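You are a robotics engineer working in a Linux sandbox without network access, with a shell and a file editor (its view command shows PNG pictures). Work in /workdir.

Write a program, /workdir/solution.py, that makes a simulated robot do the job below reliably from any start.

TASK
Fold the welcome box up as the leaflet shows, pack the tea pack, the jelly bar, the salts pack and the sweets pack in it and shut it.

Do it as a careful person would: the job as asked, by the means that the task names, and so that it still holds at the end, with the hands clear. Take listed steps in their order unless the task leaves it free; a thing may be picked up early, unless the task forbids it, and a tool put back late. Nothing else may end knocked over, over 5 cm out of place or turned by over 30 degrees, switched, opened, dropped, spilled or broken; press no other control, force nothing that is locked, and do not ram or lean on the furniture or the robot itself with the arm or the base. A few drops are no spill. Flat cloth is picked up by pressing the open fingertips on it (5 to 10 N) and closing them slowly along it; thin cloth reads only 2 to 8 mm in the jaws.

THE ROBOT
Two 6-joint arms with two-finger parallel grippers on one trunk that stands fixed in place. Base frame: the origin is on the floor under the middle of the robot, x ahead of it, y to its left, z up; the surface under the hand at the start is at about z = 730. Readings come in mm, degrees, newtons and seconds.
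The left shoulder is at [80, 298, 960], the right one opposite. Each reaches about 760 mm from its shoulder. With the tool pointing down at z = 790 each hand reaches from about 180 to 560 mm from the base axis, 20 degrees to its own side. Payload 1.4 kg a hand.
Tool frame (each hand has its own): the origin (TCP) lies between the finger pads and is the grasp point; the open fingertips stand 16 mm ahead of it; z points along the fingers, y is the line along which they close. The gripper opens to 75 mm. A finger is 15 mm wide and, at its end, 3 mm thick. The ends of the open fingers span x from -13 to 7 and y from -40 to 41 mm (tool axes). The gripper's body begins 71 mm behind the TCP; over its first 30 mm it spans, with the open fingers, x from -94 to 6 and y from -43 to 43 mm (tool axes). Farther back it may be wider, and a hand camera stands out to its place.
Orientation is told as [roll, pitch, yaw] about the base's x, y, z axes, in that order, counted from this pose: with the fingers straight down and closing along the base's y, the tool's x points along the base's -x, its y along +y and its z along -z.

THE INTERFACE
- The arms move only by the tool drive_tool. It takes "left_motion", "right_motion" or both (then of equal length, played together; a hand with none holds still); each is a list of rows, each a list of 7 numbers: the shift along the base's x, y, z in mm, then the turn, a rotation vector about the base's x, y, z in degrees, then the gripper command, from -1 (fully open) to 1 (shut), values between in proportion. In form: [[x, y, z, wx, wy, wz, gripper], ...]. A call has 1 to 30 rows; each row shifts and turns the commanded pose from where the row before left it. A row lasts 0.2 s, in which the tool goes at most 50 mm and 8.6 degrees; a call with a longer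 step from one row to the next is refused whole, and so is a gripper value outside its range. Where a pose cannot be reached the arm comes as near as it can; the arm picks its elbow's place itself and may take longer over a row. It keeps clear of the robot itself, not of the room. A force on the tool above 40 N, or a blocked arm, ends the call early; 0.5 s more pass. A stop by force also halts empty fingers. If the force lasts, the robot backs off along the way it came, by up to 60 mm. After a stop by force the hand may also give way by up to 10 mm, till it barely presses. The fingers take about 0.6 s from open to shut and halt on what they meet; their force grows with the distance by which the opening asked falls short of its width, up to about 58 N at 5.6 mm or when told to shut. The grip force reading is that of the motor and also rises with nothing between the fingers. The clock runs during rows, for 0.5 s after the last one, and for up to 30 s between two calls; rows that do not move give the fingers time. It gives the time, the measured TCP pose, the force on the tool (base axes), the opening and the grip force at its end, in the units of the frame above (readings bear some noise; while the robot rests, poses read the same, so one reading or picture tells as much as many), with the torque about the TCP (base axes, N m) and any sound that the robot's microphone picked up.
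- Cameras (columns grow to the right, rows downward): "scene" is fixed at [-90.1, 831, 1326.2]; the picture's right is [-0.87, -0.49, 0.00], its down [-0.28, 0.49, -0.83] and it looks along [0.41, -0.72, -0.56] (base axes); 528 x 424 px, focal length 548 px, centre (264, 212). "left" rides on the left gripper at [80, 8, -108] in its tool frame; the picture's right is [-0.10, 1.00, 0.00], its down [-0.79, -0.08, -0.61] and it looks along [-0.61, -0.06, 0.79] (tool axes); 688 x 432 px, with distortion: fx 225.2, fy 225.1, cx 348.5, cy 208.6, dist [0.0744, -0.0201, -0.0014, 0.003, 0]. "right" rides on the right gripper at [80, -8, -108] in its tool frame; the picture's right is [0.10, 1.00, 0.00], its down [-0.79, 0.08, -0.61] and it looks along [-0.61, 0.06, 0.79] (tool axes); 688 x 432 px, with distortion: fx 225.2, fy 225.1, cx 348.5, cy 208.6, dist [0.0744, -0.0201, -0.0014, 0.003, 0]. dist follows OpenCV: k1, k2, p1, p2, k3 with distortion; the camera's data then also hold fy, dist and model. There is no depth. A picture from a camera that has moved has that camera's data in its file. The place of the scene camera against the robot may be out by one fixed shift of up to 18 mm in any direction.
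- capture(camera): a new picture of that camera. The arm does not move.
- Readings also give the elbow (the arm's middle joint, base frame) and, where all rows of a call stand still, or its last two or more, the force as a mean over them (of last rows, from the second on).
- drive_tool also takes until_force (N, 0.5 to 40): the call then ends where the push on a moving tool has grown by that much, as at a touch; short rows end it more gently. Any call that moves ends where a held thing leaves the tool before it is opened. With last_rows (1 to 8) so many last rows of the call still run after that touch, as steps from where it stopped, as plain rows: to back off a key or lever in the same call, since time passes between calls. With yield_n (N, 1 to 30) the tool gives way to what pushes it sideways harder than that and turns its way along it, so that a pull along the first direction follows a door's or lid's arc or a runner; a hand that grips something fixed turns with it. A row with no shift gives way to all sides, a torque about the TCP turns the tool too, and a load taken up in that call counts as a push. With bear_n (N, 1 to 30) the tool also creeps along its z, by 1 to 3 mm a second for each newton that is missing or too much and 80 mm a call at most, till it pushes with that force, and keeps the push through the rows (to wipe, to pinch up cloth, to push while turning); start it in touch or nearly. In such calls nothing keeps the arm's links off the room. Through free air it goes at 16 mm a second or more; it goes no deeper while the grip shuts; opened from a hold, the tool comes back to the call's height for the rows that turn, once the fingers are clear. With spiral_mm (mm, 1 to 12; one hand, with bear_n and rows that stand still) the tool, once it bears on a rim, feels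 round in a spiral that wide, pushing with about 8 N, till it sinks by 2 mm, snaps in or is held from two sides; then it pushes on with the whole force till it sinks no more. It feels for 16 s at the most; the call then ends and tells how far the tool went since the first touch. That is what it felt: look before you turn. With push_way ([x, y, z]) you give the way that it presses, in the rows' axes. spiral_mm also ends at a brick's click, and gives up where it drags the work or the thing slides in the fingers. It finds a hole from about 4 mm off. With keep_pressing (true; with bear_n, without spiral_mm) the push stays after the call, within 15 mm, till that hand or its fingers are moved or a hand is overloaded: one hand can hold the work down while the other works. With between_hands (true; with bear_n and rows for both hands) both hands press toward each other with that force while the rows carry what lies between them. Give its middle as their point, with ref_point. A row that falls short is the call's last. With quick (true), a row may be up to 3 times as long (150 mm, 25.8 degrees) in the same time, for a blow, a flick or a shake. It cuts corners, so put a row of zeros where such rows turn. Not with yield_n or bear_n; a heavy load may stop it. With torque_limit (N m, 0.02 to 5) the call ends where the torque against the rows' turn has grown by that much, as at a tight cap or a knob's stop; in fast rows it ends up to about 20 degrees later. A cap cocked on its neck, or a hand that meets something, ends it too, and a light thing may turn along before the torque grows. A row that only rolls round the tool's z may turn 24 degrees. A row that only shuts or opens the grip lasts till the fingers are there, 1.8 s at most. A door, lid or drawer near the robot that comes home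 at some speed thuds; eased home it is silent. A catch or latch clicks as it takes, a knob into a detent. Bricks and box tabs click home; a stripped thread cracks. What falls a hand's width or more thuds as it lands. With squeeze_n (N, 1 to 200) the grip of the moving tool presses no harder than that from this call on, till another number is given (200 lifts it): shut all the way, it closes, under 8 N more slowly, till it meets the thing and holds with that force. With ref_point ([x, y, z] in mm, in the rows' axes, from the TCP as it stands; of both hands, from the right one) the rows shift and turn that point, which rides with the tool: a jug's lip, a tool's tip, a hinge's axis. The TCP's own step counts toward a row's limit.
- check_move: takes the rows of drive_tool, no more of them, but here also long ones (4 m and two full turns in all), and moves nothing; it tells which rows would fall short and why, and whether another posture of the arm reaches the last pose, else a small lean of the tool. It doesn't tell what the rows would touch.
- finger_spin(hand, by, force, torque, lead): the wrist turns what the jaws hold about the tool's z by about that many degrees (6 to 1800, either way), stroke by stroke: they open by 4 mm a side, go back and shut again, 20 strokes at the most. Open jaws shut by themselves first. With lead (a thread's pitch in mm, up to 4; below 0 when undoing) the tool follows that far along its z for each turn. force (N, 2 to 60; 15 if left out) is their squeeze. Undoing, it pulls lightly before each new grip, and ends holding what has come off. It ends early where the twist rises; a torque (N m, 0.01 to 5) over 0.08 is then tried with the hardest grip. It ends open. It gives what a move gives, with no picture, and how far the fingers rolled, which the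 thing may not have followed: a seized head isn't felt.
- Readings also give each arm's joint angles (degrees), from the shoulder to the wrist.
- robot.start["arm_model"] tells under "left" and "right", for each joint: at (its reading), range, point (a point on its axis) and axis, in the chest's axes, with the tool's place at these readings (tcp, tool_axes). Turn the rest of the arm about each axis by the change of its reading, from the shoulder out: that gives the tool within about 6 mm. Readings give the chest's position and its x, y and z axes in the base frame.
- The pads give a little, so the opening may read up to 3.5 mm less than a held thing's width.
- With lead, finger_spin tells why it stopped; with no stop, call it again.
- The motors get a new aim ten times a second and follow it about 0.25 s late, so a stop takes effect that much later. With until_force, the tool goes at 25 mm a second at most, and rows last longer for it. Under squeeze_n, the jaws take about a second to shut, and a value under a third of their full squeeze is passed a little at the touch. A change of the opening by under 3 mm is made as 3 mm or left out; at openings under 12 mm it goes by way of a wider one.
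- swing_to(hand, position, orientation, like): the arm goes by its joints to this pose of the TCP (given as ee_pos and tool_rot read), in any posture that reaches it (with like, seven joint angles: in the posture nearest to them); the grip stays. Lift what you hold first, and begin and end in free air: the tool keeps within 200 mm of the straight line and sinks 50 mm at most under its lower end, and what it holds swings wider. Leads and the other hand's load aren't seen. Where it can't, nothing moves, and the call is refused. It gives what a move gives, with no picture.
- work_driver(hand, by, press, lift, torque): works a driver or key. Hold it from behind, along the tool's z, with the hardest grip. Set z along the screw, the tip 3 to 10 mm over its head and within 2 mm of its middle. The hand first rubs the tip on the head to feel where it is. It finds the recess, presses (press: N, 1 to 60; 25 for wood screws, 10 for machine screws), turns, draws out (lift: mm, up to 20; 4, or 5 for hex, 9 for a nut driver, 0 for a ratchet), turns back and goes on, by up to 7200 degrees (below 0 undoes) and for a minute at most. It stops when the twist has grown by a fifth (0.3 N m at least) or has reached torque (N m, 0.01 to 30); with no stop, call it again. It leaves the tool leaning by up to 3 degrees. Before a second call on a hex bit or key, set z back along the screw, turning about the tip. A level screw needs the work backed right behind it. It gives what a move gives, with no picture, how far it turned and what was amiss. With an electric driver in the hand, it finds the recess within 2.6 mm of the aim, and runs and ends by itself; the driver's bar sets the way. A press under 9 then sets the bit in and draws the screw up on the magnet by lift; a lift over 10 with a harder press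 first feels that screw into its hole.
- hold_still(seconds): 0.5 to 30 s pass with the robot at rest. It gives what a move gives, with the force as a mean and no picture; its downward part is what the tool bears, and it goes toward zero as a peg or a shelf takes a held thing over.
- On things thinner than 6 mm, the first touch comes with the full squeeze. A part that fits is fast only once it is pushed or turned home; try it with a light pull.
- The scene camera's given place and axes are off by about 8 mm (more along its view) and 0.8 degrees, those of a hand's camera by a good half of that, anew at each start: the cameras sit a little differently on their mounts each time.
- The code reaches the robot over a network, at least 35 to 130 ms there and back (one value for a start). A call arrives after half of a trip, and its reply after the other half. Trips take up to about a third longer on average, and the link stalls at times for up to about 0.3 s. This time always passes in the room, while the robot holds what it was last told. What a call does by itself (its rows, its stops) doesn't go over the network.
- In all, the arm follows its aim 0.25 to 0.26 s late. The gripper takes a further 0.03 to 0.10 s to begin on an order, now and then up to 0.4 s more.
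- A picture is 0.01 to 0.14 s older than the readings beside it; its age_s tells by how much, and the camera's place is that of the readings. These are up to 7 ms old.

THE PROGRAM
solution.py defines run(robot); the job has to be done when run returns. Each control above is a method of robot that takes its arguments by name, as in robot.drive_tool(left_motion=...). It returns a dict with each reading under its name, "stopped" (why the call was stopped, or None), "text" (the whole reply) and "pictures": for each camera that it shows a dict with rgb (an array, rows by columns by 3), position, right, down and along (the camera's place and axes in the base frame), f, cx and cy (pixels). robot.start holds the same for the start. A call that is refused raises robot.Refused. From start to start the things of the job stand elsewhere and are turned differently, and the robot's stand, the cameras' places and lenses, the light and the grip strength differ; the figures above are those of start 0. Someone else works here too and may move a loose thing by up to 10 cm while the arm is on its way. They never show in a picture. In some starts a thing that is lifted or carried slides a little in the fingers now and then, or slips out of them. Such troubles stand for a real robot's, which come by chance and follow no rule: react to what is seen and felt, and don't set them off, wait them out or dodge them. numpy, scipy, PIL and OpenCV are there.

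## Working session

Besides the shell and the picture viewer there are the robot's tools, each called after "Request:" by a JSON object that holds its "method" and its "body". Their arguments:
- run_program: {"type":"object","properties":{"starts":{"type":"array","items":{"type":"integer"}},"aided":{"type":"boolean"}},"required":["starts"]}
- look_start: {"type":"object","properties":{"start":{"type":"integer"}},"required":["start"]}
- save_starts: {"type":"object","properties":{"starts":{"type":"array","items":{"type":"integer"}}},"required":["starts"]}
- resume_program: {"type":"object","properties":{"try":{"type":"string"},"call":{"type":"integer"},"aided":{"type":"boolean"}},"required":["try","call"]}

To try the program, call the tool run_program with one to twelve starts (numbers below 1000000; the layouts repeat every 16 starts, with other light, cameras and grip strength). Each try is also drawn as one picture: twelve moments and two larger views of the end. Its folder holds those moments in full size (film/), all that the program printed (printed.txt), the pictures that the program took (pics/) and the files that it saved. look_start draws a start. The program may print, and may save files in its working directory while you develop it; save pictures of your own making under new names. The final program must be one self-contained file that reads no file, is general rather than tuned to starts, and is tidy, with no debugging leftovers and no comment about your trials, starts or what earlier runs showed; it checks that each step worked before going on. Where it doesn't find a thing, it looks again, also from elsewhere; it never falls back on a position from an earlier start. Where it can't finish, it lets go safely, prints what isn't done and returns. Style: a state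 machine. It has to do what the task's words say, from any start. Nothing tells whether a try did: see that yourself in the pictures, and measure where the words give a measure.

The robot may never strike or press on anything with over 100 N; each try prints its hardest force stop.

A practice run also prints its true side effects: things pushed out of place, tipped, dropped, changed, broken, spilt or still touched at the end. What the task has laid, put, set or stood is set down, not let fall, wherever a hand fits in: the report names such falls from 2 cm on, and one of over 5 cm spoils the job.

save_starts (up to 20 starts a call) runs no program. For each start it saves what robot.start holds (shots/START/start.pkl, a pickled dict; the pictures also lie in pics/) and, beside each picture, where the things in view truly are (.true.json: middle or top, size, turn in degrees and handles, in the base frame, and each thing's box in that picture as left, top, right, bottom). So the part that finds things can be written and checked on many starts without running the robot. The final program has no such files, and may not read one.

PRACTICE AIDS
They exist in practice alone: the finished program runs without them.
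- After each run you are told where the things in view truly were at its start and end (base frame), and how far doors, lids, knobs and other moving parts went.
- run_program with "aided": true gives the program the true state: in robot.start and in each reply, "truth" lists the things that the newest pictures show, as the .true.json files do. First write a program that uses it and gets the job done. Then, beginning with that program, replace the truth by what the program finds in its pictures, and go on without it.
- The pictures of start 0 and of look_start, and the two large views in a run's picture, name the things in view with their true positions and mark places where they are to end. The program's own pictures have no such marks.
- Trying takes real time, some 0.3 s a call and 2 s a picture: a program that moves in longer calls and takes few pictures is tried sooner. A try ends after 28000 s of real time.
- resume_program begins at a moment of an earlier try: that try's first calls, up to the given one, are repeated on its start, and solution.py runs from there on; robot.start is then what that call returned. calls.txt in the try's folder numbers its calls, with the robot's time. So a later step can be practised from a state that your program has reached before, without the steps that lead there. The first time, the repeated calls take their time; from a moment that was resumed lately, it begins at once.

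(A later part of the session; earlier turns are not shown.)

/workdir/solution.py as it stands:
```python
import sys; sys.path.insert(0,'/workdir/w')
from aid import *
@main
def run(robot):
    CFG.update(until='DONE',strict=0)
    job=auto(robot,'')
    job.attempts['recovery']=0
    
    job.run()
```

```bash
cd /workdir; cat src/k_job.py; cat src/e_things.py
```

```text
# ----------------------------------------------------------------------------- the job

class State(Enum):
    SURVEY = "finding the blank and the packs"
    CLEAR = "clearing the packs from around the blank"
    ALIGN = "sliding the blank into reach"
    BACK_WALL = "folding up the back wall"
    FRONT_WALL = "folding up the front wall"
    EARS = "folding in the ears"
    SIDE_WALLS = "folding up the side walls"
    LOCK = "locking the side walls"
    PACK = "packing"
    WINGS = "folding the lid's wings"
    LID = "shutting the lid"
    DONE = "done"


SURVEY_VIEWS = ((400, 170, 200), 0), ((270, 340, 220), 0), ((450, 320, 190), -90), ((330, 150, 200), -90)
CLOSE_VIEWS = (((0, 130, 150), attitude()), ((0, 135, 70), attitude(-90, 0, 0, 15)),
               ((10, 95, 50), attitude(0, 25, 0, 20)))
ANY_PLACE = list(product((340, 480), (-100, 40, 180), range(-180, 180, 30)))


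class Job:
    """Each state looks at what is believed, does the next piece of its work, checks it and names the next state."""

    def __init__(self, robot):
        self.hands, self.packs = Hands(robot), all_packs()
        self.belief = self.hands.belief
        self.state, self.attempts = State.SURVEY, Counter()
        self.leaflet, self.flat_place = np.zeros((0, 2)), None
        self.locked, self.packed, self.doubled, self.fell_short = [], [], False, False

    def run(self):
        try:
            while self.state is not State.DONE:
                self.step()
        except Trouble as trouble:
            self.withdraw()
            left = list(State)[list(State).index(self.state):-1]
            print(f"Gave up: {trouble}. Not done:", "; ".join(state.value for state in left))

    def step(self):
        try:
            self.state = getattr(self, self.state.name.lower())()
        except (Interrupted, self.hands.robot.Refused) as reason:
            print(f"While {self.state.value}: {reason}")
            self.fell_short = "reach" in str(reason)
            self.recover()

    def attempt(self, what, limit):
        self.attempts[what] += 1
        if self.attempts[what] > limit:
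            raise Trouble(f"{self.state.value} didn't work")

    # -- looking

    def inspect(self, *creases):
        """With both hands clear, find the carton and these folds anew."""
        hands = self.hands
        for view in (parked, beside):
            hands.move({side: view(hands, side, 60) for side in SIDES})
            x, y, _, yaw = self.belief.place
            near = list(product(x + vec(-60, 0, 60), y + vec(-60, 0, 60), yaw + vec(-20, 0, 20)))
            if hands.review([hands.picture(side) for side in SIDES], creases, near):
                break
        else:
            if not hands.review(self.view_from(*SURVEY_VIEWS[1]), [*creases, "back", "front", "lid"], ANY_PLACE):
                raise Trouble("the carton can't be made out")
        park(hands, *SIDES)

    def gauge_lid(self):
        """The angle of the nearly shut lid; from low at its side, each camera sees its far edge against the table."""
        hands = self.hands
        hands.move({side: hands.at(side, (-45, 185, 32), attitude(-40), 60) for side in SIDES})
        self.belief.expect("lid", 86, 4)
        self.belief.expect("tuck", 104, 0.5)
        for side in SIDES:
            hands.look(side)
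        return self.angle("lid")

    def view_from(self, point, yaw):
        self.hands.move({side: Goal(point * vec(1, side, 1) + TABLE * Z, attitude(side * yaw), 0) for side in SIDES})
        return [self.hands.picture(side) for side in SIDES]

    def find_packs(self, packs):
        for view in SURVEY_VIEWS[1:]:
            if any(pack.place is None for pack in packs):
                pictures = self.view_from(*view)
                for pack in packs:
                    pack.spot(pictures)
        if any(pack.place is None for pack in packs):
            raise Trouble("a pack can't be found")

    def angle(self, crease):
        return self.belief.angle(crease)

    def others(self, pack):
        return [other for other in self.packs if other is not pack and other.place is not None]

    def is_near(self, target, shift, twist):
        x, y, _, yaw = self.belief.place
        return np.hypot(x - target[0], y - target[1]) < shift and abs(wrap(yaw - target[2])) < twist

    def bring_to(self, target, shift=18, twist=7):
        """Slide the part-folded carton to where the hands can work on it; more exactly if one has fallen short."""
        hands = self.hands
        if self.fell_short:
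            shift, twist, self.fell_short = 10, 4, False
        for _ in range(3):
            if self.is_near(target, shift, twist):
                break
            if len(self.locked) == 2:
                shove(hands, target)
            else:
                flat = [side for side in SIDES if self.angle(("outer", side)) < 10 > self.angle(("inner", side))]
                slide(hands, target, [spot for spot in SIDE_SPOTS if np.sign(spot[1]) in flat] + BASE_SPOTS)
            self.inspect()

    # -- going wrong

    def withdraw(self):
        """Set down what is carried, let go and bring both hands clear."""
        hands = self.hands
        for side in SIDES:
            for back in (25, 0):
                try:
                    width = hands.arms[side].width
                    if hands.laden(side) and self.state in (State.CLEAR, State.PACK):
                        goal = hands.here(side, PAD)
                        goal = goal.shifted((TABLE + PACK_HEIGHT / 2 - goal.point[2]) * Z)
                        hands.move({side: goal}, speed=60, rest=1)
                    width = 0 if width < 0.5 else min(OPEN, width + (10 if self.state is State.PACK else 60))
                    goal = hands.here(side).shifted(width=width)
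                    hands.move({side: goal}, rest=1, squeeze_n=200)
                    goal = goal.shifted(10 * Z - back * goal.frame[:, 2] + (25 - back) / 5 * X)
                    clear = goal.shifted(max(TABLE + 130 - goal.point[2], 10) * Z + side * 20 * Y)
                    hands.move({side: [goal, clear]}, speed=90)
                    break
                except (Interrupted, hands.robot.Refused):
                    continue

    def recover(self):
        self.attempt("recovery", 20)
        self.withdraw()
        self.count_clicks()
        try:
            if self.state in (State.SURVEY, State.CLEAR, State.ALIGN):
                self.state = State.SURVEY
            else:
                self.inspect(*self.loose_creases())
        except (Interrupted, self.hands.robot.Refused):
            self.recover()

    def loose_creases(self):
        """The folds that the present state may have changed."""
        def pairs(*names):
            return [(name, side) for name in names for side in SIDES]

        if self.state is State.BACK_WALL:
            return ["back", *pairs("back ear", "wing")]
        if self.state in (State.FRONT_WALL, State.EARS):
            return ["back", "front", *pairs("front ear", "back ear", "wing")]
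        if self.state in (State.SIDE_WALLS, State.LOCK):
            walls = [(name, side) for name, side in pairs("outer", "top", "inner") if side not in self.locked]
            return ["back", "front", *walls]
        return ["lid", "tuck", *pairs("wing")]

    # -- the states

    def survey(self):
        self.attempt("survey", 8)
        found = False
        for pack in self.packs:
            pack.place, pack.doubt = None, np.inf
        for index, view in enumerate(SURVEY_VIEWS):
            if index > 1 and found and all(pack.doubt < 5 for pack in self.packs):
                break
            pictures = self.view_from(*view)
            self.belief.note_floor(pictures)
            if found:
                self.hands.review(pictures)
            else:
                self.belief.loosen(100, 90)
                found = self.hands.review(pictures, (), ANY_PLACE, needed=0.5)
            self.leaflet = np.vstack([self.leaflet, *map(leaflet_points, pictures)])
            for pack in self.packs:
                pack.spot(pictures, pack.doubt)
        if not found:
            return State.SURVEY
        near = self.leaflet[np.abs(self.leaflet[:, 1]) < 295]
        room = np.min(near[:, 0] - np.sqrt(295 ** 2 - near[:, 1] ** 2), initial=380)
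        self.flat_place = vec(np.clip(room, 300, 358), 0, 4)
        return State.CLEAR

    def swept(self):
        """Points of the table that the blank passes over, or where the hands work."""
        outline, start = np.vstack([EDGE_POINT[::3], *OUTLINES]), self.belief.place[[0, 1, 3]]
        shift, twist = self.flat_place[:2] - start[:2], wrap(self.flat_place[2] - start[2])
        shares = [(share, share * (abs(twist) <= 30)) for share in np.linspace(0, 1, 6)]
        shares += [(1, share) for share in np.linspace(0, 1, 12)]
        points = [(outline @ turn((start[2] + turned * twist) * Z).T)[:, :2] + start[:2] + shifted * shift
                  for shifted, turned in shares]
        return np.vstack(points + [np.array(list(product(range(190, 531, 20), range(-250, 251, 20))))])

    def clear(self):
        self.find_packs(self.packs)
        blocked = self.swept()
        for pack in self.packs:
            if pack.distance(blocked) < 22:
                self.attempt(("clear", pack.name), 5)
                set_aside(self.hands, pack, self.others(pack), np.vstack([blocked, self.leaflet]))
                self.hands.room = TRUNK_ROOM
                return State.CLEAR
        return State.ALIGN

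    def align(self):
        hands = self.hands
        if not self.is_near(self.flat_place, 16, 6):
            self.attempt("align", 9)
            hands.move({side: hands.here(side).shifted(max(TABLE + 110 - hands.here(side).point[2], 0) * Z)
                        for side in SIDES})
            slide(hands, self.flat_place, FLAT_SPOTS)
            x, y, _, yaw = self.belief.place
            near = list(product(x + vec(-50, 0, 50), y + vec(-50, 0, 50), yaw + vec(-30, 0, 30)))
            return State.ALIGN if hands.review(self.view_from((340, 170, 180), 0), (), near, 0.45) else State.SURVEY
        for point, frame in CLOSE_VIEWS:
            point = point + max(350 - self.belief.place[0], 0) * X
            hands.move({side: hands.at(side, point, frame, OPEN) for side in SIDES})
            for side in SIDES:
                hands.look(side)
        park(hands, *SIDES)
        return State.BACK_WALL

    def working_hand(self, what):
        return LEFT if self.attempts[what] in (3, 4) else RIGHT

    def back_wall(self):
        hands, wall = self.hands, self.angle("back")
        if wall > 66:
            return State.FRONT_WALL
        self.attempt("back wall", 5)
        side = self.working_hand("back wall")
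        if wall < 22:
            x = max(self.flat_place[0] - 30 * (1 - self.attempts["back wall"] % 2), 300)
            self.bring_to(vec(x, 0, -4 * side), 20, 10)
            lift_by_ear(hands, side, BACK, 44)
            wall, ear = 42, 33
        else:
            ear = self.angle(("back ear", side))
            pinch_ear(hands, side, BACK, wall, ear)
        bend_over(hands, side, BACK, wall, ear, vec(395, 0, -18 * side), vec(393, 0, 16))
        self.inspect("back", ("back ear", side), ("wing", side))
        return State.BACK_WALL

    def front_wall(self):
        hands, wall = self.hands, self.angle("front")
        if wall > 68:
            return State.EARS
        self.attempt("front wall", 6)
        side = RIGHT
        if wall < 30:
            self.bring_to(vec(394, 0, 18), 18, 6)
            tip_up_front(hands, side)
        else:
            self.bring_to(vec(408, 0, -3), 22, 9)
            wall, ear = wall + 8, self.angle(("front ear", side))
            pinch_ear(hands, side, FRONT, wall, ear)
            bend_over(hands, side, FRONT, wall, ear, vec(365, 0, -12), vec(355, 0, 4))
        self.inspect("front", "back", ("front ear", side))
        return State.FRONT_WALL

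    def ears(self):
        hands = self.hands
        for side in (RIGHT, LEFT):
            ends = [end for end in (BACK, FRONT) if self.angle((EAR_NAME[end], side)) < 62]
            if ends:
                if self.attempts["ears", side] and self.angle("front") < 58:
                    return State.FRONT_WALL
                self.attempt(("ears", side), 4)
                self.bring_to(HOME)
                hold_down(hands, -side)
                hands.look(side)
                for end in ends:
                    fold_ear(hands, side, end)
                park(hands, side)
                let_go(hands, -side)
                self.inspect("back", "front", *((name, side) for name in EAR_NAME.values()))
                return State.EARS
        return State.SIDE_WALLS

    def side_walls(self):
        hands = self.hands
        for side in (LEFT, RIGHT):
            if self.angle(("outer", side)) < 22:
                self.attempt(("side wall", side), 4)
                self.bring_to(HOME, 22, 9)
                hold_down(hands, -side, out=4)
                raise_side(hands, side)
                park(hands, side)
                let_go(hands, -side)
                self.inspect(("outer", side), "back", "front")
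                return State.SIDE_WALLS
        return State.LOCK

    def lock(self):
        hands = self.hands
        if len(self.locked) == 2:
            return State.PACK
        side = self.side_to_lock
        self.bring_to(HOME + 6 * X, 25, 11)
        self.attempt(("lock", side), 6)
        if self.angle(("outer", side)) > 80 and self.doubled:
            grip_side_wall(hands, side, 30, 14)
            stroke_down(hands, side, 16, 23, 30)
        else:
            self.hold_for_locking(-side)
            if self.angle(("outer", side)) < 22:
                raise_side(hands, side)
            hands.clicks = 0
            self.doubled = roll_side(hands, side) and pinch_flat(hands, side)
            if self.doubled:
                for crease, angle in (("outer", 90), ("top", 84), ("inner", 96)):
                    self.belief.expect((crease, side), angle, 3)
                stroke_down(hands, side, 12, 18, 24)
            release_pinch(hands, -side)
        self.count_clicks()
        release_pinch(hands, side)
        self.inspect(*self.loose_creases())
        return State.LOCK

    @property
    def side_to_lock(self):
        return LEFT if self.locked else RIGHT

    def hold_for_locking(self, side):
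        """The ears are low enough to be covered only while the front and back walls stand upright."""
        hands = self.hands
        if self.locked:
            clamp_side_wall(hands, side)
            hands.look(-side)
            return
        if self.angle("front") > 77 and self.angle("back") > 72:
            stand_back(hands, side)
        else:
            stand_front(hands, -side)
            stand_back(hands, side)
            release_front(hands, -side)
        true_up_back(hands, side)

    def count_clicks(self):
        """A side wall is locked once both of its tabs have clicked."""
        if self.state is State.LOCK and self.hands.clicks >= 2:
            for crease in ("outer", "top", "inner", "front ear", "back ear"):
                self.belief.expect((crease, self.side_to_lock), 90, 1)
            self.locked.append(self.side_to_lock)
            self.hands.clicks, self.doubled = 0, False

    def pack(self):
        hands = self.hands
        if len(self.packed) == len(self.packs):
            return State.WINGS
        pack = self.packs[len(self.packed)]
        if pack.place is None and lies_inside(hands, pack):
            self.packed.append(pack)
            park(hands, pack.side)
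            return State.PACK
        self.attempt(("pack", pack.name), 7)
        if not self.packed:
            self.bring_to(LID_PLACE, 20, 8)
        if pack.place is None:
            park(hands, *SIDES)
            self.find_packs([pack])
            park(hands, *SIDES)
        if np.all(np.abs(hands.local(LEFT, vec(*pack.place[:2], 0))[:2]) < (BASE_X + 65, BASE_Y + 65)):
            draw_nearer(hands, pack)
        elif grip := pick(hands, pack, self.others(pack), [STOW_PITCH]):
            stow(hands, pack, grip)
        else:
            set_aside(hands, pack, self.others(pack), np.vstack([self.belief.place[:2], self.leaflet]))
        return State.PACK

    def wings(self):
        hands, wings = self.hands, [("wing", side) for side in SIDES]
        least = min(map(self.angle, wings))
        if least > 87 and self.angle("tuck") > 52:
            return State.LID
        self.attempt("wings", 8)
        self.bring_to(LID_PLACE, 26, 10)
        if least < 40:
            roll_wings(hands)
        elif least <= 87:
            flatten_wings(hands, 164 + 2 * max(self.attempts["wings"] - 2, 0))
        else:
            fold_tuck(hands, RIGHT)
        self.inspect("lid", "tuck", *wings)
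        return State.WINGS

    def lid(self):
        hands, side = self.hands, RIGHT
        if self.angle("lid") > 68 and self.gauge_lid() > 86.5:
            return State.DONE
        self.attempt("lid", 6)
        if self.angle("lid") > 68:
            hands.move({side: [over_lid(hands, side), on_lid(hands, side, self.angle("lid"), off=25)]})
            press_lid(hands, side)
            leave_lid(hands, side)
            tucked = True
        else:
            self.bring_to(LID_PLACE, 26, 10)
            back_up(hands, -side)
            hands.move({side: over_lid(hands, side)})
            tucked = lead_tuck_in(hands, side)
            if tucked:
                press_lid(hands, side)
            leave_lid(hands, side)
            leave_back(hands, -side)
        self.belief.expect("lid", 88 if tucked else 45, 6)
        self.belief.expect("tuck", 92 if tucked else 64, 6)
        self.inspect("lid", "tuck")
        return State.LID


def run(robot):
    Job(robot).run()


# ----------------------------------------------------------------------------- the packs and the leaflet

PACK_HEIGHT = 17.0
COMPASS = np.array([(cosd(angle), sind(angle)) for angle in range(0, 360, 15)])


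def patches(mask):
    solid = ndimage.binary_closing(ndimage.binary_opening(mask, np.ones((2, 2))), np.ones((5, 5)))
    labels, count = ndimage.label(solid)
    areas = np.bincount(labels.ravel())
    return [labels == label for label in range(1, count + 1) if 70 < areas[label] < 30000]


class Pack:
    """A pack: its look, its side and layer in the carton, and where it was last seen (x, y, yaw)."""

    def __init__(self, name, size, hues, saturation, side, layer):
        self.name, self.size, self.hues, self.saturation = name, vec(*size), hues, saturation
        self.side, self.layer = side, layer
        self.place, self.doubt = None, np.inf

    def corners(self, place, heights=(0,)):
        return np.array([turn(place[2] * Z) @ vec(*(self.size / 2 * signs), TABLE + z) + vec(*place[:2], 0)
                         for z in heights for signs in product(SIDES, SIDES)])

    def distance(self, points):
        """Level distance of the nearest of these points from the pack."""
        local = (np.array(points)[:, :2] - self.place[:2]) @ turn(self.place[2] * Z)[:2, :2]
        return np.linalg.norm(np.maximum(np.abs(local) - self.size / 2, 0), axis=1).min()

    def mask(self, picture, pale=False):
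        """The pixels of the pack's colour; pale takes in those next to them that glare has washed out."""
        hue, saturation, value = np.moveaxis(cv2.cvtColor(picture.rgb / 255, cv2.COLOR_RGB2HSV), -1, 0)
        tinted = (hue > self.hues[0]) & (hue < self.hues[1])
        strong = tinted & (saturation > self.saturation) & (saturation * value > 0.06)
        if not pale:
            return strong
        weak = tinted & (saturation > self.saturation / 2) & (saturation * value > 0.045)
        return ndimage.binary_propagation(strong, mask=weak)

    def blobs(self, picture, pale):
        """The patches of the pack's colour, whole and their bright tops, each with the heights of its corners."""
        mask, value = self.mask(picture, pale), picture.rgb.max(axis=-1)
        for whole in patches(mask):
            top = whole & mask & (value > 0.72 * np.percentile(value[whole], 60))
            for patch, heights in [(whole, (0, PACK_HEIGHT))] + [(patch, (PACK_HEIGHT,)) for patch in patches(top)]:
                yield np.argwhere(patch)[:, ::-1], heights

    def find(self, picture, pale=False):
        """Fit the pack's shape to the patches of its colour; returns its place and the doubt about it in mm."""
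        best = None, np.inf
        for pixels, heights in self.blobs(picture, pale):
            middle = picture.on_level(pixels.mean(axis=0), TABLE + PACK_HEIGHT)[0]
            if not (130 < middle[0] < 760 and abs(middle[1]) < 660):
                continue
            extent, scale = (pixels @ COMPASS.T).max(axis=0) + 0.5, np.linalg.norm(picture.slopes(middle)[:, :2], -2)

            def misfit(place):
                return (picture.project(self.corners(place, heights)) @ COMPASS.T).max(axis=0) - extent

            for yaw in (0, 60, 120):
                fit = least_squares(misfit, vec(*middle[:2], yaw), diff_step=1e-4, max_nfev=12)
                doubt = (np.sqrt(np.mean(fit.fun ** 2)) + 0.5) / scale
                if doubt < min(best[1], 9):
                    best = fit.x, doubt
        if best[1] > 3 and not pale:
            return min(best, self.find(picture, pale=True), key=lambda found: found[1])
        return best

    def spot(self, pictures, doubt_limit=np.inf):
        """Look for the pack anew in these pictures; False if none shows it well enough."""
        place, doubt = min((self.find(picture) for picture in pictures), key=lambda found: found[1])
        if doubt < doubt_limit:
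            before = 0 if self.place is None else self.place[2]
            self.place, self.doubt = vec(*place[:2], before + wrap(place[2] - before, 180)), doubt
        return doubt < doubt_limit


def all_packs():
    """In the order of packing."""
    return [Pack("tea pack", (68, 42), (80, 135), 0.2, LEFT, 0),
            Pack("jelly bar", (72, 30), (295, 352), 0.2, LEFT, 1),
            Pack("salts pack", (62, 40), (188, 225), 0.22, RIGHT, 0),
            Pack("sweets pack", (56, 36), (45, 66), 0.3, RIGHT, 1)]


def leaflet_points(picture):
    """Points of the table that the white leaflet stands on or hides."""
    top, bottom = picture.rgb.max(axis=-1), picture.rgb.min(axis=-1)
    white = cv2.morphologyEx(((bottom > 115) & (bottom > 0.83 * top)).astype(np.uint8), cv2.MORPH_OPEN, np.ones((3, 3)))
    labels = ndimage.label(white)[0]
    large = white * (np.bincount(labels.ravel())[labels] > 250)
    pixels = np.argwhere(large[::2, ::2])[:, ::-1] * 2
    points = picture.on_level(np.vstack([pixels, (0, 0)]), TABLE)[:-1, :2]
    points = points[(points[:, 0] > 450) & (points[:, 0] < 850) & (np.abs(points[:, 1]) < 520)]
    return np.unique(np.round(points / 8) * 8, axis=0)
```

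```bash
cd /workdir; cat src/h_sides.py; cat src/d_motion.py
```

```text
# ----------------------------------------------------------------------------- side walls

def under_side(hands, side, angle, push=0, out=0):
    """The outer finger on the outside of a side wall."""
    ahead = vec(0, -sind(angle), cosd(angle))
    point = vec(-15, BASE_Y + 48 * cosd(angle) + out, 48 * sind(angle)) - 1.5 * ahead
    return hands.at(side, point, attitude(0, 25, 0, np.interp(angle, (25, 90), (54, 30))), 70, 1, push * ahead)


def push_side_up(hands, side):
    """Get a finger under a side wall and push it upright."""
    edge = (-10, 209)
    if hands.belief.angle(("outer", side)) < 7:
        pry_up(hands, side, edge, 70, 4.5)
        keys = (0, 3, 25, 28, 3.5), (6, 5, 25, 54, 2), (45, 6, 25, 54, 1)
    else:
        keys = (-26, 70, 25, 54), (-16, 25, 25, 54), (-11, 7, 25, 54), (45, 7, 25, 54)
    hands.move({side: [at_edge(hands, side, edge, 70, *key) for key in keys]}, speed=70)
    hands.move({side: [under_side(hands, side, angle, 0.5 + angle / 50) for angle in np.linspace(15, 85, 5)]},
               speed=70, rest=2)


def raise_side(hands, side):
    """Bend a side wall up; it springs back to about 35 degrees."""
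    push_side_up(hands, side)
    away = under_side(hands, side, 30, out=85).shifted(70 * Z)
    hands.move({side: [under_side(hands, side, *key) for key in ((55,), (35,), (30, 0, 60))] + [away]}, speed=110)
    hands.belief.expect(("outer", side), 35, 7)


def stand_front(hands, side):
    """With one finger pressing on the base, close the other against the front wall till that is upright."""
    def pose(x, z, width, press=0):
        return hands.at(side, (x, 55, z), attitude(-90, 22, 4), width, 1, (0.2 * press, 0, -press))

    def clear_of_wall(width):
        return min(-4, width - 9 - BASE_X - WALL * cosd(hands.belief.angle("front")))

    hands.move({side: [beside(hands, side, OPEN), pose(clear_of_wall(OPEN), 110, OPEN)]})
    hands.look(side)
    x = clear_of_wall(hands.arms[side].width)
    hands.move({side: pose(x, 72, OPEN)}, speed=110)
    hands.settle(side, 2.5)
    hands.move({side: pose(x, 20, OPEN)}, speed=110)
    if np.linalg.norm(hands.miss(side)) > 14:
        raise Interrupted("the hand doesn't get down into the carton")
    hands.move({side: pose(x + 3, -8, OPEN)}, speed=TOUCH_SPEED)
    hands.move({side: pose(x + 3, CARD, OPEN, 15)}, speed=130)
    hands.belief.loosen(5, 1)
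    hands.belief.expect("front", hands.belief.angle("front"), 4)
    hands.look(side)
    for _ in range(2):
        x = hands.point(side)[0]
        if hands.arms[side].width > x + BASE_X + 0.5:
            hands.move({side: pose(x, CARD, x + BASE_X - 1.5, 15)}, speed=20, rest=2)
    hands.belief.expect("front", 87, 3)


def on_back_ear(hands, side, wall, width=0, ear=90, above=0, press=0, inside=0):
    up, inward = wall_axes(BACK, wall)
    point = vec(BASE_X, 90.5 - inside, above) + 20 * up + 30 * (Y * cosd(ear) + inward * sind(ear))
    return hands.at(side, point, attitude(0, wall - 47), width, 0, (0.2 * press, 0, -press), MID - inside * Y)


def stand_back(hands, side):
    """Pinch the back ear, pull its wall upright and press the carton down by it, bearing toward its middle."""
    def pose(*key, **more):
        return on_back_ear(hands, side, *key, **more)

    wall = hands.belief.angle("back")
    hands.move({side: pose(wall, 36, 84, above=60).shifted(-25 * X)})
    hands.look(side)
    wall = hands.belief.angle("back")
    hands.move({side: [pose(wall, 36, 84, above=30), pose(wall, 36, 84)]}, speed=80)
    hands.move({side: pose(wall, 0, 88)}, rest=3, squeeze_n=200)
    if not 0.4 < hands.arms[side].width < 4:
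        raise Interrupted("the back ear isn't in the fingers")
    hands.move({side: [pose(angle, press=(angle - 55) / 10) for angle in np.linspace(wall, 88, 4)[1:]]}, speed=50)
    hands.move({side: pose(88, press=18, inside=40)}, speed=110)
    hands.belief.expect("back", 88, 2)
    hands.belief.expect(("back ear", side), 90, 2)


def true_up_back(hands, side):
    """Look at the held back wall from the other hand, and turn it on if it isn't upright yet."""
    aim = 88
    for _ in range(2):
        hands.belief.expect("back", 85, 6)
        hands.look(-side)
        short = 90 - hands.belief.angle("back")
        hands.belief.expect("back", 88, 2)
        if short < 3.5:
            break
        aim += min(short, 8)
        hands.move({side: on_back_ear(hands, side, aim, press=18, inside=40)}, speed=60, rest=1)


def release_front(hands, side):
    goal = hands.goal[side]
    hands.move({side: hands.here(side, goal.anchor)}, speed=100)
    spot = hands.point(side)
    hands.move({side: [hands.at(side, spot + vec(-4, 0, z), attitude(-90, 22, 4), 72, 1) for z in (8, 110)]}, speed=120)
    hands.move({side: [beside(hands, side, 70), parked(hands, side)]})
    hands.belief.expect("front", 82, 3)


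def release_pinch(hands, side):
    """Take the push off, then open and lift."""
    goal = hands.goal[side].shifted((hands.miss(side)[2] + 1) * Z)
    hands.move({side: goal}, speed=100)
    width = 36 if hands.arms[side].width < 8 else OPEN
    hands.move({side: goal.shifted(width=width)}, rest=1, squeeze_n=200)
    hands.move({side: goal.shifted(90 * Z - 20 * X, width=width)}, speed=100)
    park(hands, side)


def on_side_wall(hands, side, z, width=0, press=0):
    return hands.at(side, (0, 90.5, z), attitude(0, 29), width, push=(0.2 * press, 0, -press))


def roll_side(hands, side):
    """The inner finger rolls the inner wall over the ears, while the outer finger backs the outer wall.

    The first of the two creases gives first if the finger presses close to it. It can be bent
    past square only while the outer wall leans away from the ears.
    """
    def way(angle):
        return vec(cosd(angle), sind(angle))

    def on_inner_wall(outer, top, inner, radius, off=1):
        return (vec(BASE_Y, CARD / 2) + WALL * way(outer) + 5 * way(outer + top)
                + radius * way(outer + top + inner) + off * way(outer + top + inner - 90))

    def pose(point, lean, width, push=(0, 0), pitch=29, x=2):
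        return hands.at(side, (x, *point), attitude(0, pitch, 0, lean), width, -1, (0, *push))

    def key(outer, top, inner, radius, lean, push, inward=0, gap=1.5, width=None):
        point = on_inner_wall(outer, top, inner, radius)
        if width is None:
            width = (gap - (point - (BASE_Y, CARD / 2)) @ way(outer - 90)) / sind(outer + lean)
        return pose(point, lean, width, push * way(outer + top + inner + 90) - (inward, 0))

    def measure(outer, top, inner):
        for crease, angle, spread in (("outer", outer, 2), ("top", top, 12), ("inner", inner, 2),
                                      ("front ear", 90, 2), ("back ear", 90, 2)):
            hands.belief.expect((crease, side), angle, spread)
        hands.belief.loosen(2, 1.5)
        hands.look(side)
        return hands.belief.angle(("top", side))

    if hands.belief.angle(("top", side)) + hands.belief.angle(("inner", side)) > 45:
        push_side_up(hands, side)
        keys = [(86, 20, 50, 16, 34, 0, 2), (80, 42, 60, 14, 30, 1, 1), (68, 68, 62, 15, 32, 5, 0),
                (58, 92, 60, 17, 36, 5.5, -0.5), (74, 70, 58, 20, 28, 2, 1), (90, 65, 58, 24, 16, 2, 2)]
    else:
        hands.move({side: [pose((228, 100), 46, 30, pitch=15, x=0), pose((220, 22), 46, 0, pitch=15, x=0)]})
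        hands.move({side: [pose((195, 21), 48, 0, pitch=15, x=0),
                           pose(on_inner_wall(36, 0, 0, 19, 14), 58, 0, pitch=20, x=0)]}, speed=100)
        hands.move({side: [key(51, 0, 0, 15, 52, 0.3, width=0), key(68, 2, 2, 15, 40, 0.7, width=0),
                           key(74, 2, 2, 15, 34, 0.7, width=30), key(88, 5, 4, 15, 32, 1.6, width=30)]}, speed=70)
        top, push = measure(87, 3, 3), 4.2
        for _ in range(8):
            aim = min(top + 14, 63)
            hands.move({side: key(90, aim, 10, 16 + aim / 30, 30 - aim / 12, push, 0, 0, 30)}, speed=50, rest=1)
            before, top = top, measure(90, aim - 3, 11)
            push += 0.8 * (top < before + 8)
            if top > 50:
                break
        keys = [(90, 66, 10, 18, 26, push, 0.3, 5), (78, 78, 10, 19, 30, 4, -0.3, 3), (66, 92, 11, 20, 34, 4, -0.7),
                (58, 102, 11, 20, 36, 4, -0.8), (74, 82, 7, 22, 30, 2.5, 0.3), (90, 70, 8, 24, 26, 2.5, 1),
                (90, 88, 14, 26, 24, 3.8, 0.8), (90, 90, 35, 28, 16, 3.5, 0.5)]
    for step in keys + [(90, 88, 55, 28, 7, 2.8), (90, 88, 72, 28, 0, 2), (90, 88, 84, 28, 0, 1)]:
        hands.move({side: key(*step)}, speed=50)
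        if step[0] < 60:
            hands.press_on(side, Y)
            hands.wait(4)
        if hands.arms[side].force[2] > 13:
            return False
    return True


def pinch_flat(hands, side):
    """Pinch the doubled wall flat; False if it isn't between the fingers."""
    hands.move({side: on_side_wall(hands, side, 26)}, rest=5, squeeze_n=14)
    for _ in range(2):
        if hands.arms[side].width > 7.5:
            hands.move({side: [on_side_wall(hands, side, z, 18) for z in (hands.point(side)[2], 14)]}, speed=60)
            hands.move({side: on_side_wall(hands, side, 14)}, rest=4, squeeze_n=38)
    return 3.5 < hands.arms[side].width < 7.5


def stroke_down(hands, side, *squeezes):
    """Stroke the pinched inner wall down until its tabs click into their slots."""
    for squeeze in squeezes:
        if hands.clicks >= 2:
            break
        if hands.point(side)[2] < 25:
            hands.move({side: [on_side_wall(hands, side, z, 8) for z in (hands.point(side)[2], 32)]}, speed=60)
        hands.move({side: on_side_wall(hands, side, 30)}, rest=3, squeeze_n=squeeze)
        for z, press in ((26, 0.9 * squeeze), (16, min(1.2 * squeeze, 27))):
            if hands.clicks < 2:
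                hands.move({side: on_side_wall(hands, side, z, 0, press)}, speed=60, rest=1)
        hands.move({side: on_side_wall(hands, side, hands.point(side)[2] + 2, 0, 6)}, speed=100)
    return hands.clicks >= 2


def grip_side_wall(hands, side, z, squeeze):
    """Take a doubled wall from above."""
    hands.move({side: on_side_wall(hands, side, 95, 50)})
    hands.look(side)
    hands.move({side: on_side_wall(hands, side, z, 40)}, speed=90)
    hands.move({side: on_side_wall(hands, side, z)}, rest=3, squeeze_n=squeeze)


def clamp_side_wall(hands, side):
    """Hold the carton down by a locked side wall."""
    grip_side_wall(hands, side, 22, 40)
    hands.move({side: on_side_wall(hands, side, hands.point(side)[2], 0, 14)}, speed=80)



# ----------------------------------------------------------------------------- moving

MIRROR = np.diag([1.0, -1.0, 1.0])
ROW_TIME, CALL_ROWS = 0.2, 30
TOUCH_SPEED = 40
TRUNK_ROOM = 10     # kept spare toward the trunk; it grows whenever a pose proves out of reach


class Goal:
    """Where a point of the tool (its anchor) truly is to be, and the force that it is to press with there."""

    def __init__(self, point, frame, width, anchor=TIP, push=(0, 0, 0)):
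        self.point, self.frame, self.width = np.array(point, float), frame, width
        self.anchor, self.push = np.array(anchor, float), np.array(push, float)

    @property
    def tcp(self):
        return self.point - self.frame @ self.anchor

    def shifted(self, by=(0, 0, 0), width=None, push=(0, 0, 0)):
        return Goal(self.point + by, self.frame, self.width if width is None else width, self.anchor, push)


class Hands:
    """Moves the arms to goals and keeps the belief up to date."""

    def __init__(self, robot):
        self.robot = robot
        self.arms = {side: Arm(side, robot.start) for side in SIDES}
        self.belief = Belief(self.arms)
        self.balance, self.clicks, self.room = {}, 0, TRUNK_ROOM
        self.goal = {side: self.here(side) for side in SIDES}

    def here(self, side, anchor=TIP):
        tcp, frame = self.belief.true_pose(side)
        return Goal(tcp + frame @ anchor, frame, self.arms[side].told_width, anchor)

    def at(self, side, point, frame, width, finger=0, push=(0, 0, 0), anchor=TIP):
        """A goal in the carton's frame (z from the table), given for the left hand and mirrored for the right."""
        place, flip = self.belief.place, np.eye(3) if side == LEFT else MIRROR
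        axes = turn(place[3] * Z) @ flip
        return Goal(place[:3] + axes @ point - CARD / 2 * Z, axes @ frame @ flip, width,
                    flip @ (anchor + finger * width / 2 * Y), axes @ push)

    def local(self, side, point):
        """The inverse of at, for a point."""
        place = self.belief.place
        return (point - place[:3] + CARD / 2 * Z) @ turn(place[3] * Z) * vec(1, side, 1)

    def plan(self, side, goals, margin=0):
        """The poses that the arm has to be told for these goals, and the worst miss among them."""
        arm, poses, worst = self.arms[side], [], 0.0
        joints = arm.joints
        for goal in goals:
            true, miss = arm.solve(goal.tcp, goal.frame, joints)
            joints = true - self.belief.joint_error(side, true - self.belief.joint_error(side, true))
            _, _, axes, pivots = arm.chain(true)
            told = joints + np.cross(axes, goal.point - pivots) @ goal.push / STIFFNESS
            worst = max(worst, miss + 3 * np.abs(told - np.clip(told, *(arm.limits + (margin, -margin)).T)).max())
            poses.append((*arm.chain(told)[:2], goal.width))
        return poses, worst

    def reaches(self, side, *goals):
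        """Whether the arm can go through these goals with its joints off their stops and clear of the trunk."""
        poses, miss = self.plan(side, goals, margin=3)
        cameras = [goal.tcp + goal.frame @ CAMERA for goal in goals]
        if miss > 1 or any(x < 200 and z < TABLE + 135 for x, _, z in cameras):
            return False
        rows = np.array([[*(b[0] - a[0]), *turn_vector(b[1] @ a[1].T), -1]
                         for a, b in pairwise([self.arms[side].told] + poses)])
        rows[0, 0] -= self.room
        return "every row is in reach" in self.robot.check_move(**{NAME[side] + "_motion": rows.tolist()})["text"]

    def move(self, paths, speed=180.0, spin=42.0, rest=0, persist=3, **options):
        """Play paths = {side: goal or goals} at one speed, or one for each goal; paths of equal length keep in step."""
        paths = {side: path if isinstance(path, list) else [path] for side, path in paths.items()}
        legs = {}
        for side, path in paths.items():
            poses, arm = self.plan(side, path)[0], self.arms[side]
            legs[side] = [(b[0] - a[0], turn_vector(b[1] @ a[1].T), a[2], b[2])
                          for a, b in zip([(*arm.told, arm.told_width)] + poses, poses)]
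        counts = {side: [int(np.ceil(max(np.linalg.norm(leg[0]) / pace, np.linalg.norm(leg[1]) / spin,
                                         abs(leg[3] - leg[2]) / 125, 0.01) / ROW_TIME))
                         for leg, pace in zip(legs[side], np.broadcast_to(speed, len(legs[side])))] for side in paths}
        if len({len(path) for path in paths.values()}) == 1:
            counts = dict.fromkeys(paths, np.max(list(counts.values()), axis=0))
        rows = {side: [[*(shift / count), *(rotation / count), 1 - 2 * np.clip(width / OPEN, 0, 1)]
                       for (shift, rotation, first, last), count in zip(legs[side], counts[side])
                       for width in np.linspace(first, last, count + 1)[1:]] for side in paths}
        length = max(map(len, rows.values())) + rest
        for side in paths:
            rows[side] += [[0.0] * 6 + rows[side][-1][6:]] * (length - len(rows[side]))
            self.goal[side] = paths[side][-1]
        for first in range(0, length, CALL_ROWS):
            if self.drive({side: rows[side][first:first + CALL_ROWS] for side in paths}, options):
                continue
            if not (self.let_slip and persist):
                raise Interrupted(self.stop or "a pose was out of reach")
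            row = first + int(re.search(r"row (\d+)", self.let_slip).group(1))
            self.press_again([side for side in SIDES if side not in paths])
            left = {side: path[min(np.searchsorted(np.cumsum(counts[side]), row), len(path) - 1):]
                    for side, path in paths.items()}
            return self.move(left, np.min(speed), spin, rest, persist - 1, **options)

    def press_again(self, sides):
        """A stop takes the push off a hand that holds the carton down."""
        for side in sides:
            goal = self.goal[side]
            if np.linalg.norm(goal.push) > 1:
                self.move({side: goal}, speed=100)

    def drive(self, rows, options):
        """One call of drive_tool; False if it was stopped or fell short."""
        motions = {NAME[side] + "_motion": np.array(rows[side], float).tolist() for side in rows}
        reply = self.note(self.robot.drive_tool(**motions, **options))
        self.stop = reply["stopped"]
        self.let_slip = reply["stopped"] if "left the tool" in (reply["stopped"] or "") else None
        short = "hand out of reach" in reply["text"]
        for side, arm in self.arms.items():
            for row in rows.get(side, []):
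                arm.told = arm.told[0] + row[:3], turn(row[3:6]) @ arm.told[1]
                arm.told_width = (1 - row[6]) * OPEN / 2
            if self.stop:
                arm.told, arm.told_known = arm.pose, False
        self.room += 8 * short
        if short or self.stop and not self.let_slip:
            for side in rows:
                self.regain(side)
        return not (short or self.stop)

    def note(self, reply):
        for arm in self.arms.values():
            arm.read(reply)
        self.reply = reply
        self.clicks += str(reply.get("heard", "")).count("click")
        return reply

    def wait(self, seconds):
        self.note(self.robot.hold_still(seconds=seconds))

    def regain(self, side):
        """Come free of whatever has stopped the hand."""
        arm = self.arms[side]
        if arm.width > 0.5 and not self.laden(side):
            arm.told_width = min(OPEN, arm.width + 45)
        rows = [[*(-step * arm.pose[1][:, 2]), 0, 0, 0, 1 - 2 * arm.told_width / OPEN] for step in (0, 0, 0, 10, 10)]
        self.note(self.robot.drive_tool(**{arm.name + "_motion": np.array(rows).tolist()}))
        self.renew(side)

    def renew(self, side):
        """After a stop the commanded pose is unknown: in free air, give the arm its pose anew."""
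        arm = self.arms[side]
        arm.told = arm.pose
        try:
            self.note(self.robot.swing_to(hand=arm.name, position=self.reply[arm.name + "_ee_pos"],
                                          orientation=self.reply[arm.name + "_tool_rot"],
                                          like=self.reply[arm.name + "_joint angles"]))
            arm.told_known = True
        except self.robot.Refused:
            pass
        self.goal[side] = self.here(side)

    def laden(self, side):
        """Whether the fingers are shut on something as thick as a pack."""
        return self.arms[side].told_width < 1 and self.arms[side].width > 24

    def miss(self, side):
        """Where the anchor of the latest goal truly is, from that goal."""
        return self.here(side, self.goal[side].anchor).point - self.goal[side].point

    def settle(self, side, tolerance=1.5):
        """Make up for what friction in the joints has left of the way."""
        goal, extra = self.goal[side], np.zeros(3)
        for _ in range(2):
            miss = self.miss(side)
            if np.linalg.norm(miss) < tolerance:
                break
            extra -= miss
            self.move({side: goal.shifted(extra)})
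            self.goal[side] = goal

    def press_on(self, side, direction, tolerance=1.5):
        """Carry on until the anchor has got to its goal along this direction (carton's frame)."""
        goal, way, extra = self.goal[side], self.at(side, Z, TOOL_DOWN, 0, push=direction).push, 0
        for _ in range(2):
            short = -self.miss(side) @ way
            if short < tolerance:
                break
            extra += short
            self.move({side: goal.shifted(extra * way, push=goal.push)}, speed=60)
            self.goal[side] = goal

    def track(self, side, goals, speed=60, limit=20):
        """Go through goals one by one, making up at each for what the one before was missed by."""
        extra = np.zeros(3)
        for goal in goals:
            self.move({side: goal.shifted(extra, push=goal.push)}, speed=speed)
            self.goal[side] = goal
            extra = np.clip(extra - 0.7 * self.miss(side), -limit, limit)

    def point(self, side):
        """Where the anchor of the latest goal is in the carton's frame."""
        return self.local(side, self.here(side, self.goal[side].anchor).point)

    def picture(self, side):
        data = self.robot.capture(camera=NAME[side])["pictures"][NAME[side]]
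        picture = Picture(data, side, self.balance.get(side))
        self.belief.aim(picture)
        return picture

    def look(self, side):
        """Take a picture and learn from it where the hand and the carton are; Interrupted if it isn't there."""
        picture, belief = self.picture(side), self.belief
        belief.loosen(1, 0.4)
        before = belief.state.copy(), belief.cov.copy()
        agree, total = belief.fit(picture)
        if total > 60 and agree < 0.25 * total and belief.outline_match(picture) < 0.5:
            belief.state, belief.cov = before
            if not belief.review([picture]):
                raise Interrupted("the carton isn't where it was")
        self.learn(picture)
        return picture

    def review(self, pictures, creases=(), places=None, needed=0.3):
        if not self.belief.review(pictures, creases, places, needed):
            return False
        for picture in pictures:
            self.learn(picture)
        return True

    def learn(self, picture):
        """The fingertips tell how the camera sits on the hand; the carton's base and the table tell its colour cast."""
        side, belief = picture.side, self.belief
        if self.arms[side].width > 40:
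            belief.fit_fingertips(picture)
            belief.aim(picture)
        floor = np.array(list(product(range(-45, 46, 10), range(-75, 76, 10), [0])))
        floor = floor @ turn(belief.place[3] * Z).T + belief.place[:3]
        pixels = picture.project(floor[picture.shows(floor) & ~belief.behind_hands(picture, floor)])
        if side not in self.balance and len(pixels) > 30:
            gains = BROWN / np.median([sample(picture.raw[..., k], pixels) for k in range(3)], axis=1)
            self.balance[side] = (gains / gains[1]) ** 0.4 * first_balance(picture.raw) ** 0.6
```

```bash
cd /workdir; cat w/go.sh w/lk.sh w/f.sh w/ov.py w/rp.py; ls runs | tail -30; ls runs/105_start126 | head -20
```

```text
#!/bin/bash
# go.sh UNTIL [strict] [runs-glob] [extra]
cat > /workdir/solution.py <<EOT
import sys; sys.path.insert(0,'/workdir/w')
from aid import *
@main
def run(robot):
    CFG.update(until='$1',strict=${2:-0})
    job=auto(robot,'${3:-}')
    job.attempts['recovery']=0
    $4
    job.run()
EOT
#!/bin/bash
# lk.sh run_start a b : lock details
N=${N:-70} bash /workdir/w/f.sh $1 $2 $3 ${C:-120} 'LLW|RLW|LID|TF|'${4:-XX} | grep -vE 'park|inspec|releas|withdr' | sed -E 's/ B\(([0-9]+) (-?[0-9]+) (-?[0-9]+)\)(-?[0-9]+)/ \1,\2,\4/; s/ F\(/(/g; s/ ([a-z_]{6}):/ \1/'
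#!/bin/bash
# f.sh run a b [cols] [strip]: log lines of calls a..b, at most 45
awk -v a=$2 -v b=$3 '/^  spot/ && on {print} /^(  |!! |= )[0-9]/ {n=($1=="!!"||$1=="=")?$2:$1; on=(n>=a && n<=b); if(on) print}' /workdir/runs/$1*/out.txt | sed -E "s/ ($5)=-?[0-9]+//g; s/ +$//; s/^  //; s/ ([a-z_]{6})[a-z_]*:/ \1:/; s/ e\([^)]*\)/$([ -n "$E" ] && echo '&')/g" | cut -c1-${4:-150} | head -${N:-45}; echo
from lib import *
ims=[]
for a in sys.argv[3:]:
    r,n=a.split(':'); f=glob.glob(f'/workdir/runs/{r}/o{int(n):03d}.jpg')
    if f: im=cv2.imread(f[0])[...,::-1].copy()
    else: im=pickle.load(open(f'/workdir/runs/{r}/p{int(n):03d}.pkl','rb'))['data']['rgb'].copy()
    cv2.putText(im,a,(4,30),0,.5,(255,255,0)); ims.append(im)
sheet(ims,int(sys.argv[1]),sc=float(sys.argv[2]))
from aid import *
import aid
def loadp(run,n):
    m=pickle.load(open(f'/workdir/runs/{run}/p{n:03d}.pkl','rb')); h=undump(None,m['state']); p=Picture(m['data'],m['side'],h.balance.get(m['side'])); h.belief.aim(p); return h,p,m
099_start57
099_start60
099_start77
100_start34
101_start77
102_start33
103_start112
103_start113
103_start114
103_start115
103_start116
103_start117
103_start118
103_start119
103_start120
103_start121
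103_start125
103_start127
105_start118
105_start120
105_start121
105_start122
105_start123
105_start124
105_start126
105_start130
105_start135
105_start136
105_start137
105_start143
calls.txt
film
film.png
mark_0.pkl
mark_125.pkl
mark_16.pkl
mark_169.pkl
mark_185.pkl
mark_208.pkl
mark_22.pkl
mark_231.pkl
mark_254.pkl
mark_277.pkl
mark_33.pkl
mark_340.pkl
mark_372.pkl
mark_425.pkl
mark_44.pkl
mark_517.pkl
mark_55.pkl
```

```bash
cd /workdir; N=75 C=150 bash w/lk.sh 105_start126 277 345; ls runs/105_start126/o*.jpg | sed 's/.*\/o//; s/.jpg//' | tr '\n' ' '
```

```text
278 stand_41 r(-11 54 113)(-1 0 0) 374,-1,-5 BW=59 FW=70 RBE=84 RFE=84 ROW=41
279 stand_42 look r d (4 -1 -2) err (-1 -5 -1)
280 stand_44 r(-9 52 76)(0 1 -1) 374,-1,-5 BW=59 FW=70 LFE=90 RBE=84 RFE=84 ROW=41
281 stand_45 r(-9 55 72)(0 0 0) 374,-1,-5 BW=59 FW=70 LFE=90 RBE=84 RFE=84 ROW=41
282 stand_46 r(-9 52 24)(2 0 1) 374,-1,-5 BW=59 FW=70 LFE=90 RBE=84 RFE=84 ROW=41
283 stand_49 r(-7 52 1)(-1 -1 4) 374,0,-5 BW=59 FW=70 LFE=90 RBE=84 RFE=84 ROW=41
284 stand_50 r(-7 53 -1)(-3 0 11) 374,0,-5 BW=59 FW=70 LFE=90 RBE=84 RFE=84 ROW=41
285 stand_53 look r d (2 2 2) err (-2 -7 -2)
286 stand_57 r(-6 52 1)(-3 1 14) w51.3 373,-1,-5 BW=59 FW=92 LFE=90 RBE=84 RFE=89 ROW=40
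287 stand_57 r(-8 51 2)(-4 2 14) w50.0 373,-1,-5 BW=59 FW=92 LFE=90 RBE=84 RFE=89 ROW=40
288 stand_73 l(15 91 91)(0 0 0) w36.5 373,-1,-5 FW=92 LBE=84 LFE=90 LOW=40 RBE=84 RFE=89 ROW=40
289 stand_74 look l d (1 -1 0) err (-3 -6 -1) FW~85/92
290 stand_76 l(41 93 33)(0 0 0) w36.5 373,-1,-5 FW=92 LBE=84 LFE=90 LOW=40 RBE=84 RFE=89 ROW=40
291 stand_77 l(39 91 32)(-1 0 0) w1.1 374,0,-5 FW=92 LBE=89 LFE=90 LOW=40 RBE=84 RFE=89 ROW=40
292 stand_80 l(26 91 19)(1 -1 1) w1.1 374,0,-5 FW=92 LBE=90 LFE=90 LOW=40 RBE=84 RFE=89 ROW=40
293 stand_81 l(23 56 16)(-4 -1 15) w1.1 374,0,-5 FW=92 LBE=89 LFE=90 LOW=40 RBE=84 RFE=89 ROW=40
297 true_u91 look r d (-3 1 -3) err (-6 -9 -1)
298 roll_s158 r(0 219 26)(0 -1 0) 375,0,-5 BW=89 FW=85 LBE=90 LFE=90 LOW=40
299 roll_s159 r(-2 165 39)(0 -1 0) 375,0,-5 LBE=90 LFE=90 LOW=40 RFE=85 ROW=39
300 roll_s161 r(-1 89 82)(-1 -1 1) w30.0 375,0,-5 LBE=90 LFE=90 LOW=40 RBE=89 RFE=89 ROW=88
301 measur150 look r d (2 -3 1) err (-4 -3 -2)
302 roll_s166 r(-3 80 80)(-1 -2 1) w29.8 374,1,-6 LBE=90 LFE=90 LOW=40 RBE=90 RFE=90 RIW=12 ROW=90 RWT=22
303 measur150 look r d (1 -1 0) err (-3 -3 -1) RWT~12/22
304 roll_s166 r(-2 80 78)(0 -2 1) w29.9 374,1,-6 LBE=90 LFE=90 LOW=40 RBE=90 RFE=90 RIW=12 ROW=90 RWT=28
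305 measur150 look r d (0 0 0) err (-4 -2 -1) RWT~22/28
306 roll_s166 r(-1 78 76)(-1 -2 1) w29.9 374,1,-6 LBE=90 LFE=90 LOW=40 RBE=90 RFE=90 RIW=12 ROW=90 RWT=35
307 measur150 look r d (0 0 0) err (-4 -2 -1)
308 roll_s166 r(-1 75 73)(0 -2 2) w30.0 374,1,-6 LBE=90 LFE=90 LOW=40 RBE=90 RFE=90 RIW=12 ROW=90 RWT=44
309 measur150 look r d (0 0 0) err (-4 -2 -1)
310 roll_s166 r(-1 73 71)(1 -2 2) w30.1 374,1,-6 LBE=91 LFE=90 LOW=40 RBE=90 RFE=90 RIW=12 ROW=90 RWT=52
311 measur150 look r d (0 0 0) err (-4 -2 -1)
312 roll_s175 r(-2 71 65)(1 0 2) w30.1 374,1,-6 LBE=91 LFE=90 LOW=40 RBE=90 RFE=90 RIW=12 ROW=90 RWT=66
313 roll_s175 r(-2 83 62)(1 0 2) w27.2 374,1,-6 LBE=91 LFE=90 LOW=40 RBE=89 RFE=88 RIW=11 ROW=79 RWT=83
314 roll_s175 r(-2 93 59)(1 1 3) w27.2 374,1,-6 LBE=91 LFE=90 LOW=40 RBE=88 RFE=86 RIW=10 ROW=70 RWT=92
315 roll_s175 r(-2 96 58)(0 1 4) w24.5 374,1,-6 LBE=91 LFE=90 LOW=40 RBE=88 RFE=86 RIW=9 ROW=68 RWT=94
316 roll_s177 r(-2 98 58)(1 1 3) w24.5 374,1,-6 LBE=91 LFE=90 LOW=40 RBE=88 RFE=86 RIW=9 ROW=65 RWT=95
318 roll_s175 r(-4 85 62)(0 -2 0) w30.5 374,2,-6 LBE=91 LFE=90 LOW=40 RBE=89 RFE=87 RIW=6 ROW=76 RWT=89
319 roll_s175 r(-6 64 65)(0 0 0) w33.5 375,2,-6 LBE=91 LFE=90 LOW=40 RBE=90 RFE=90 RIW=4 ROW=90 RWT=77
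320 roll_s175 r(-6 66 52)(0 0 2) w33.5 375,2,-6 LBE=91 LFE=90 LOW=40 RBE=89 RFE=91 RIW=19 ROW=88 RWT=90
321 roll_s175 r(-5 72 40)(1 1 2) w30.7 375,2,-6 LBE=91 LFE=90 LOW=40 RBE=89 RFE=89 RIW=40 ROW=89 RWT=96
322 roll_s175 r(-5 77 35)(-1 0 2) w24.3 375,2,-6 LBE=91 LFE=90 LOW=40 RBE=90 RFE=90 RIW=51 ROW=89 RWT=100
323 roll_s175 r(-4 80 34)(-2 0 2) w17.4 375,2,-6 LBE=91 LFE=90 LOW=40 RBE=90 RFE=89 RIW=56 ROW=89 RWT=100
324 roll_s175 r(-4 82 34)(-1 0 2) w12.7 375,2,-6 LBE=91 LFE=90 LOW=40 RBE=90 RFE=90 RIW=68 ROW=90 RWT=96
325 pinch_186 r(-4 87 34)(-1 0 6) w12.7 375,2,-6 LBE=91 LFE=90 LOW=40 RBE=90 RFE=90 RIW=68 ROW=90 RWT=96
326 pinch_189 r(-1 86 22)(0 -1 2) w17.8 375,2,-6 LBE=91 LFE=90 LOW=40 RBE=90 RFE=90 RIW=60 ROW=90 RWT=102
327 pinch_190 r(-1 90 22)(1 -2 4) w5.9 375,2,-6 LBE=91 LFE=90 LOW=40 RBE=90 RFE=90 RIW=108 ROW=90 RWT=73
328 stroke200 r(-4 89 28)(1 1 -4) w7.8 373,3,-7/2 LBE=92 LFE=92 LOW=40 RBE=90 RFE=90 RIW=105 ROW=90 RWT=74
331 stroke201 r(-2 89 28)(-1 0 0) w5.9 377,2,-7 LBE=92 LFE=92 LOW=40 RBE=90 RFE=90 RIW=107 ROW=90 RWT=73
!! 331 stroke201 stopped in row 1 (left hand): the force on the tool passed its limit a (-1 1 -1) (-1 0 0)
= 337 review 0.84  err (-3 -8 -1) FW~85/nan BW~82/nan LOW~31/30 ROW~53/52 RWT~25/56 RIW~86/56
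341 stand_73 l(6 89 87)(1 0 0) w35.6 376,6,-7 BW=80 FW=85 LBE=84 LFE=90 LOW=30 RWT=56
342 stand_74 look l d (0 -2 0) err (-3 -8 -1) RWT~26/56
343 stand_76 l(30 93 25)(1 0 1) w35.6 376,6,-7 BW=80 FW=85 LBE=84 LFE=90 LOW=30 RWT=56
344 stand_77 l(31 90 26)(0 -1 0) w1.1 376,8,-8 BW=80 FW=85 LBE=91 LFE=90 LOW=31 RWT=56
345 stand_80 l(29 90 22)(0 0 2) w1.1 377,8,-8 BW=86 FW=85 LBE=92 LFE=90 LOW=31 RWT=56

002 003 005 006 009 018 019 021 022 025 036 047 058 072 073 082 083 085 086 088 089 091 092 095 101 123 124 129 130 139 140 143 149 167 168 171 183 184 187 191 206 207 210 214 229 230 233 239 252 253 256 262 275 276 279 285 289 297 301 303 305 307 309 311 337 338 342 347 370 371 376 377 386 387 390 395 423 424 429 430 439 440 445 446 455 456 461 462 471 472 475 480 515 516 521 522 531 532 537 538 547 548 553 554 563 564 567 572 607 608 613 614 623 624 627 632 647 648 653 654 663 664 669 670 679 680 685 686 695 696 
```

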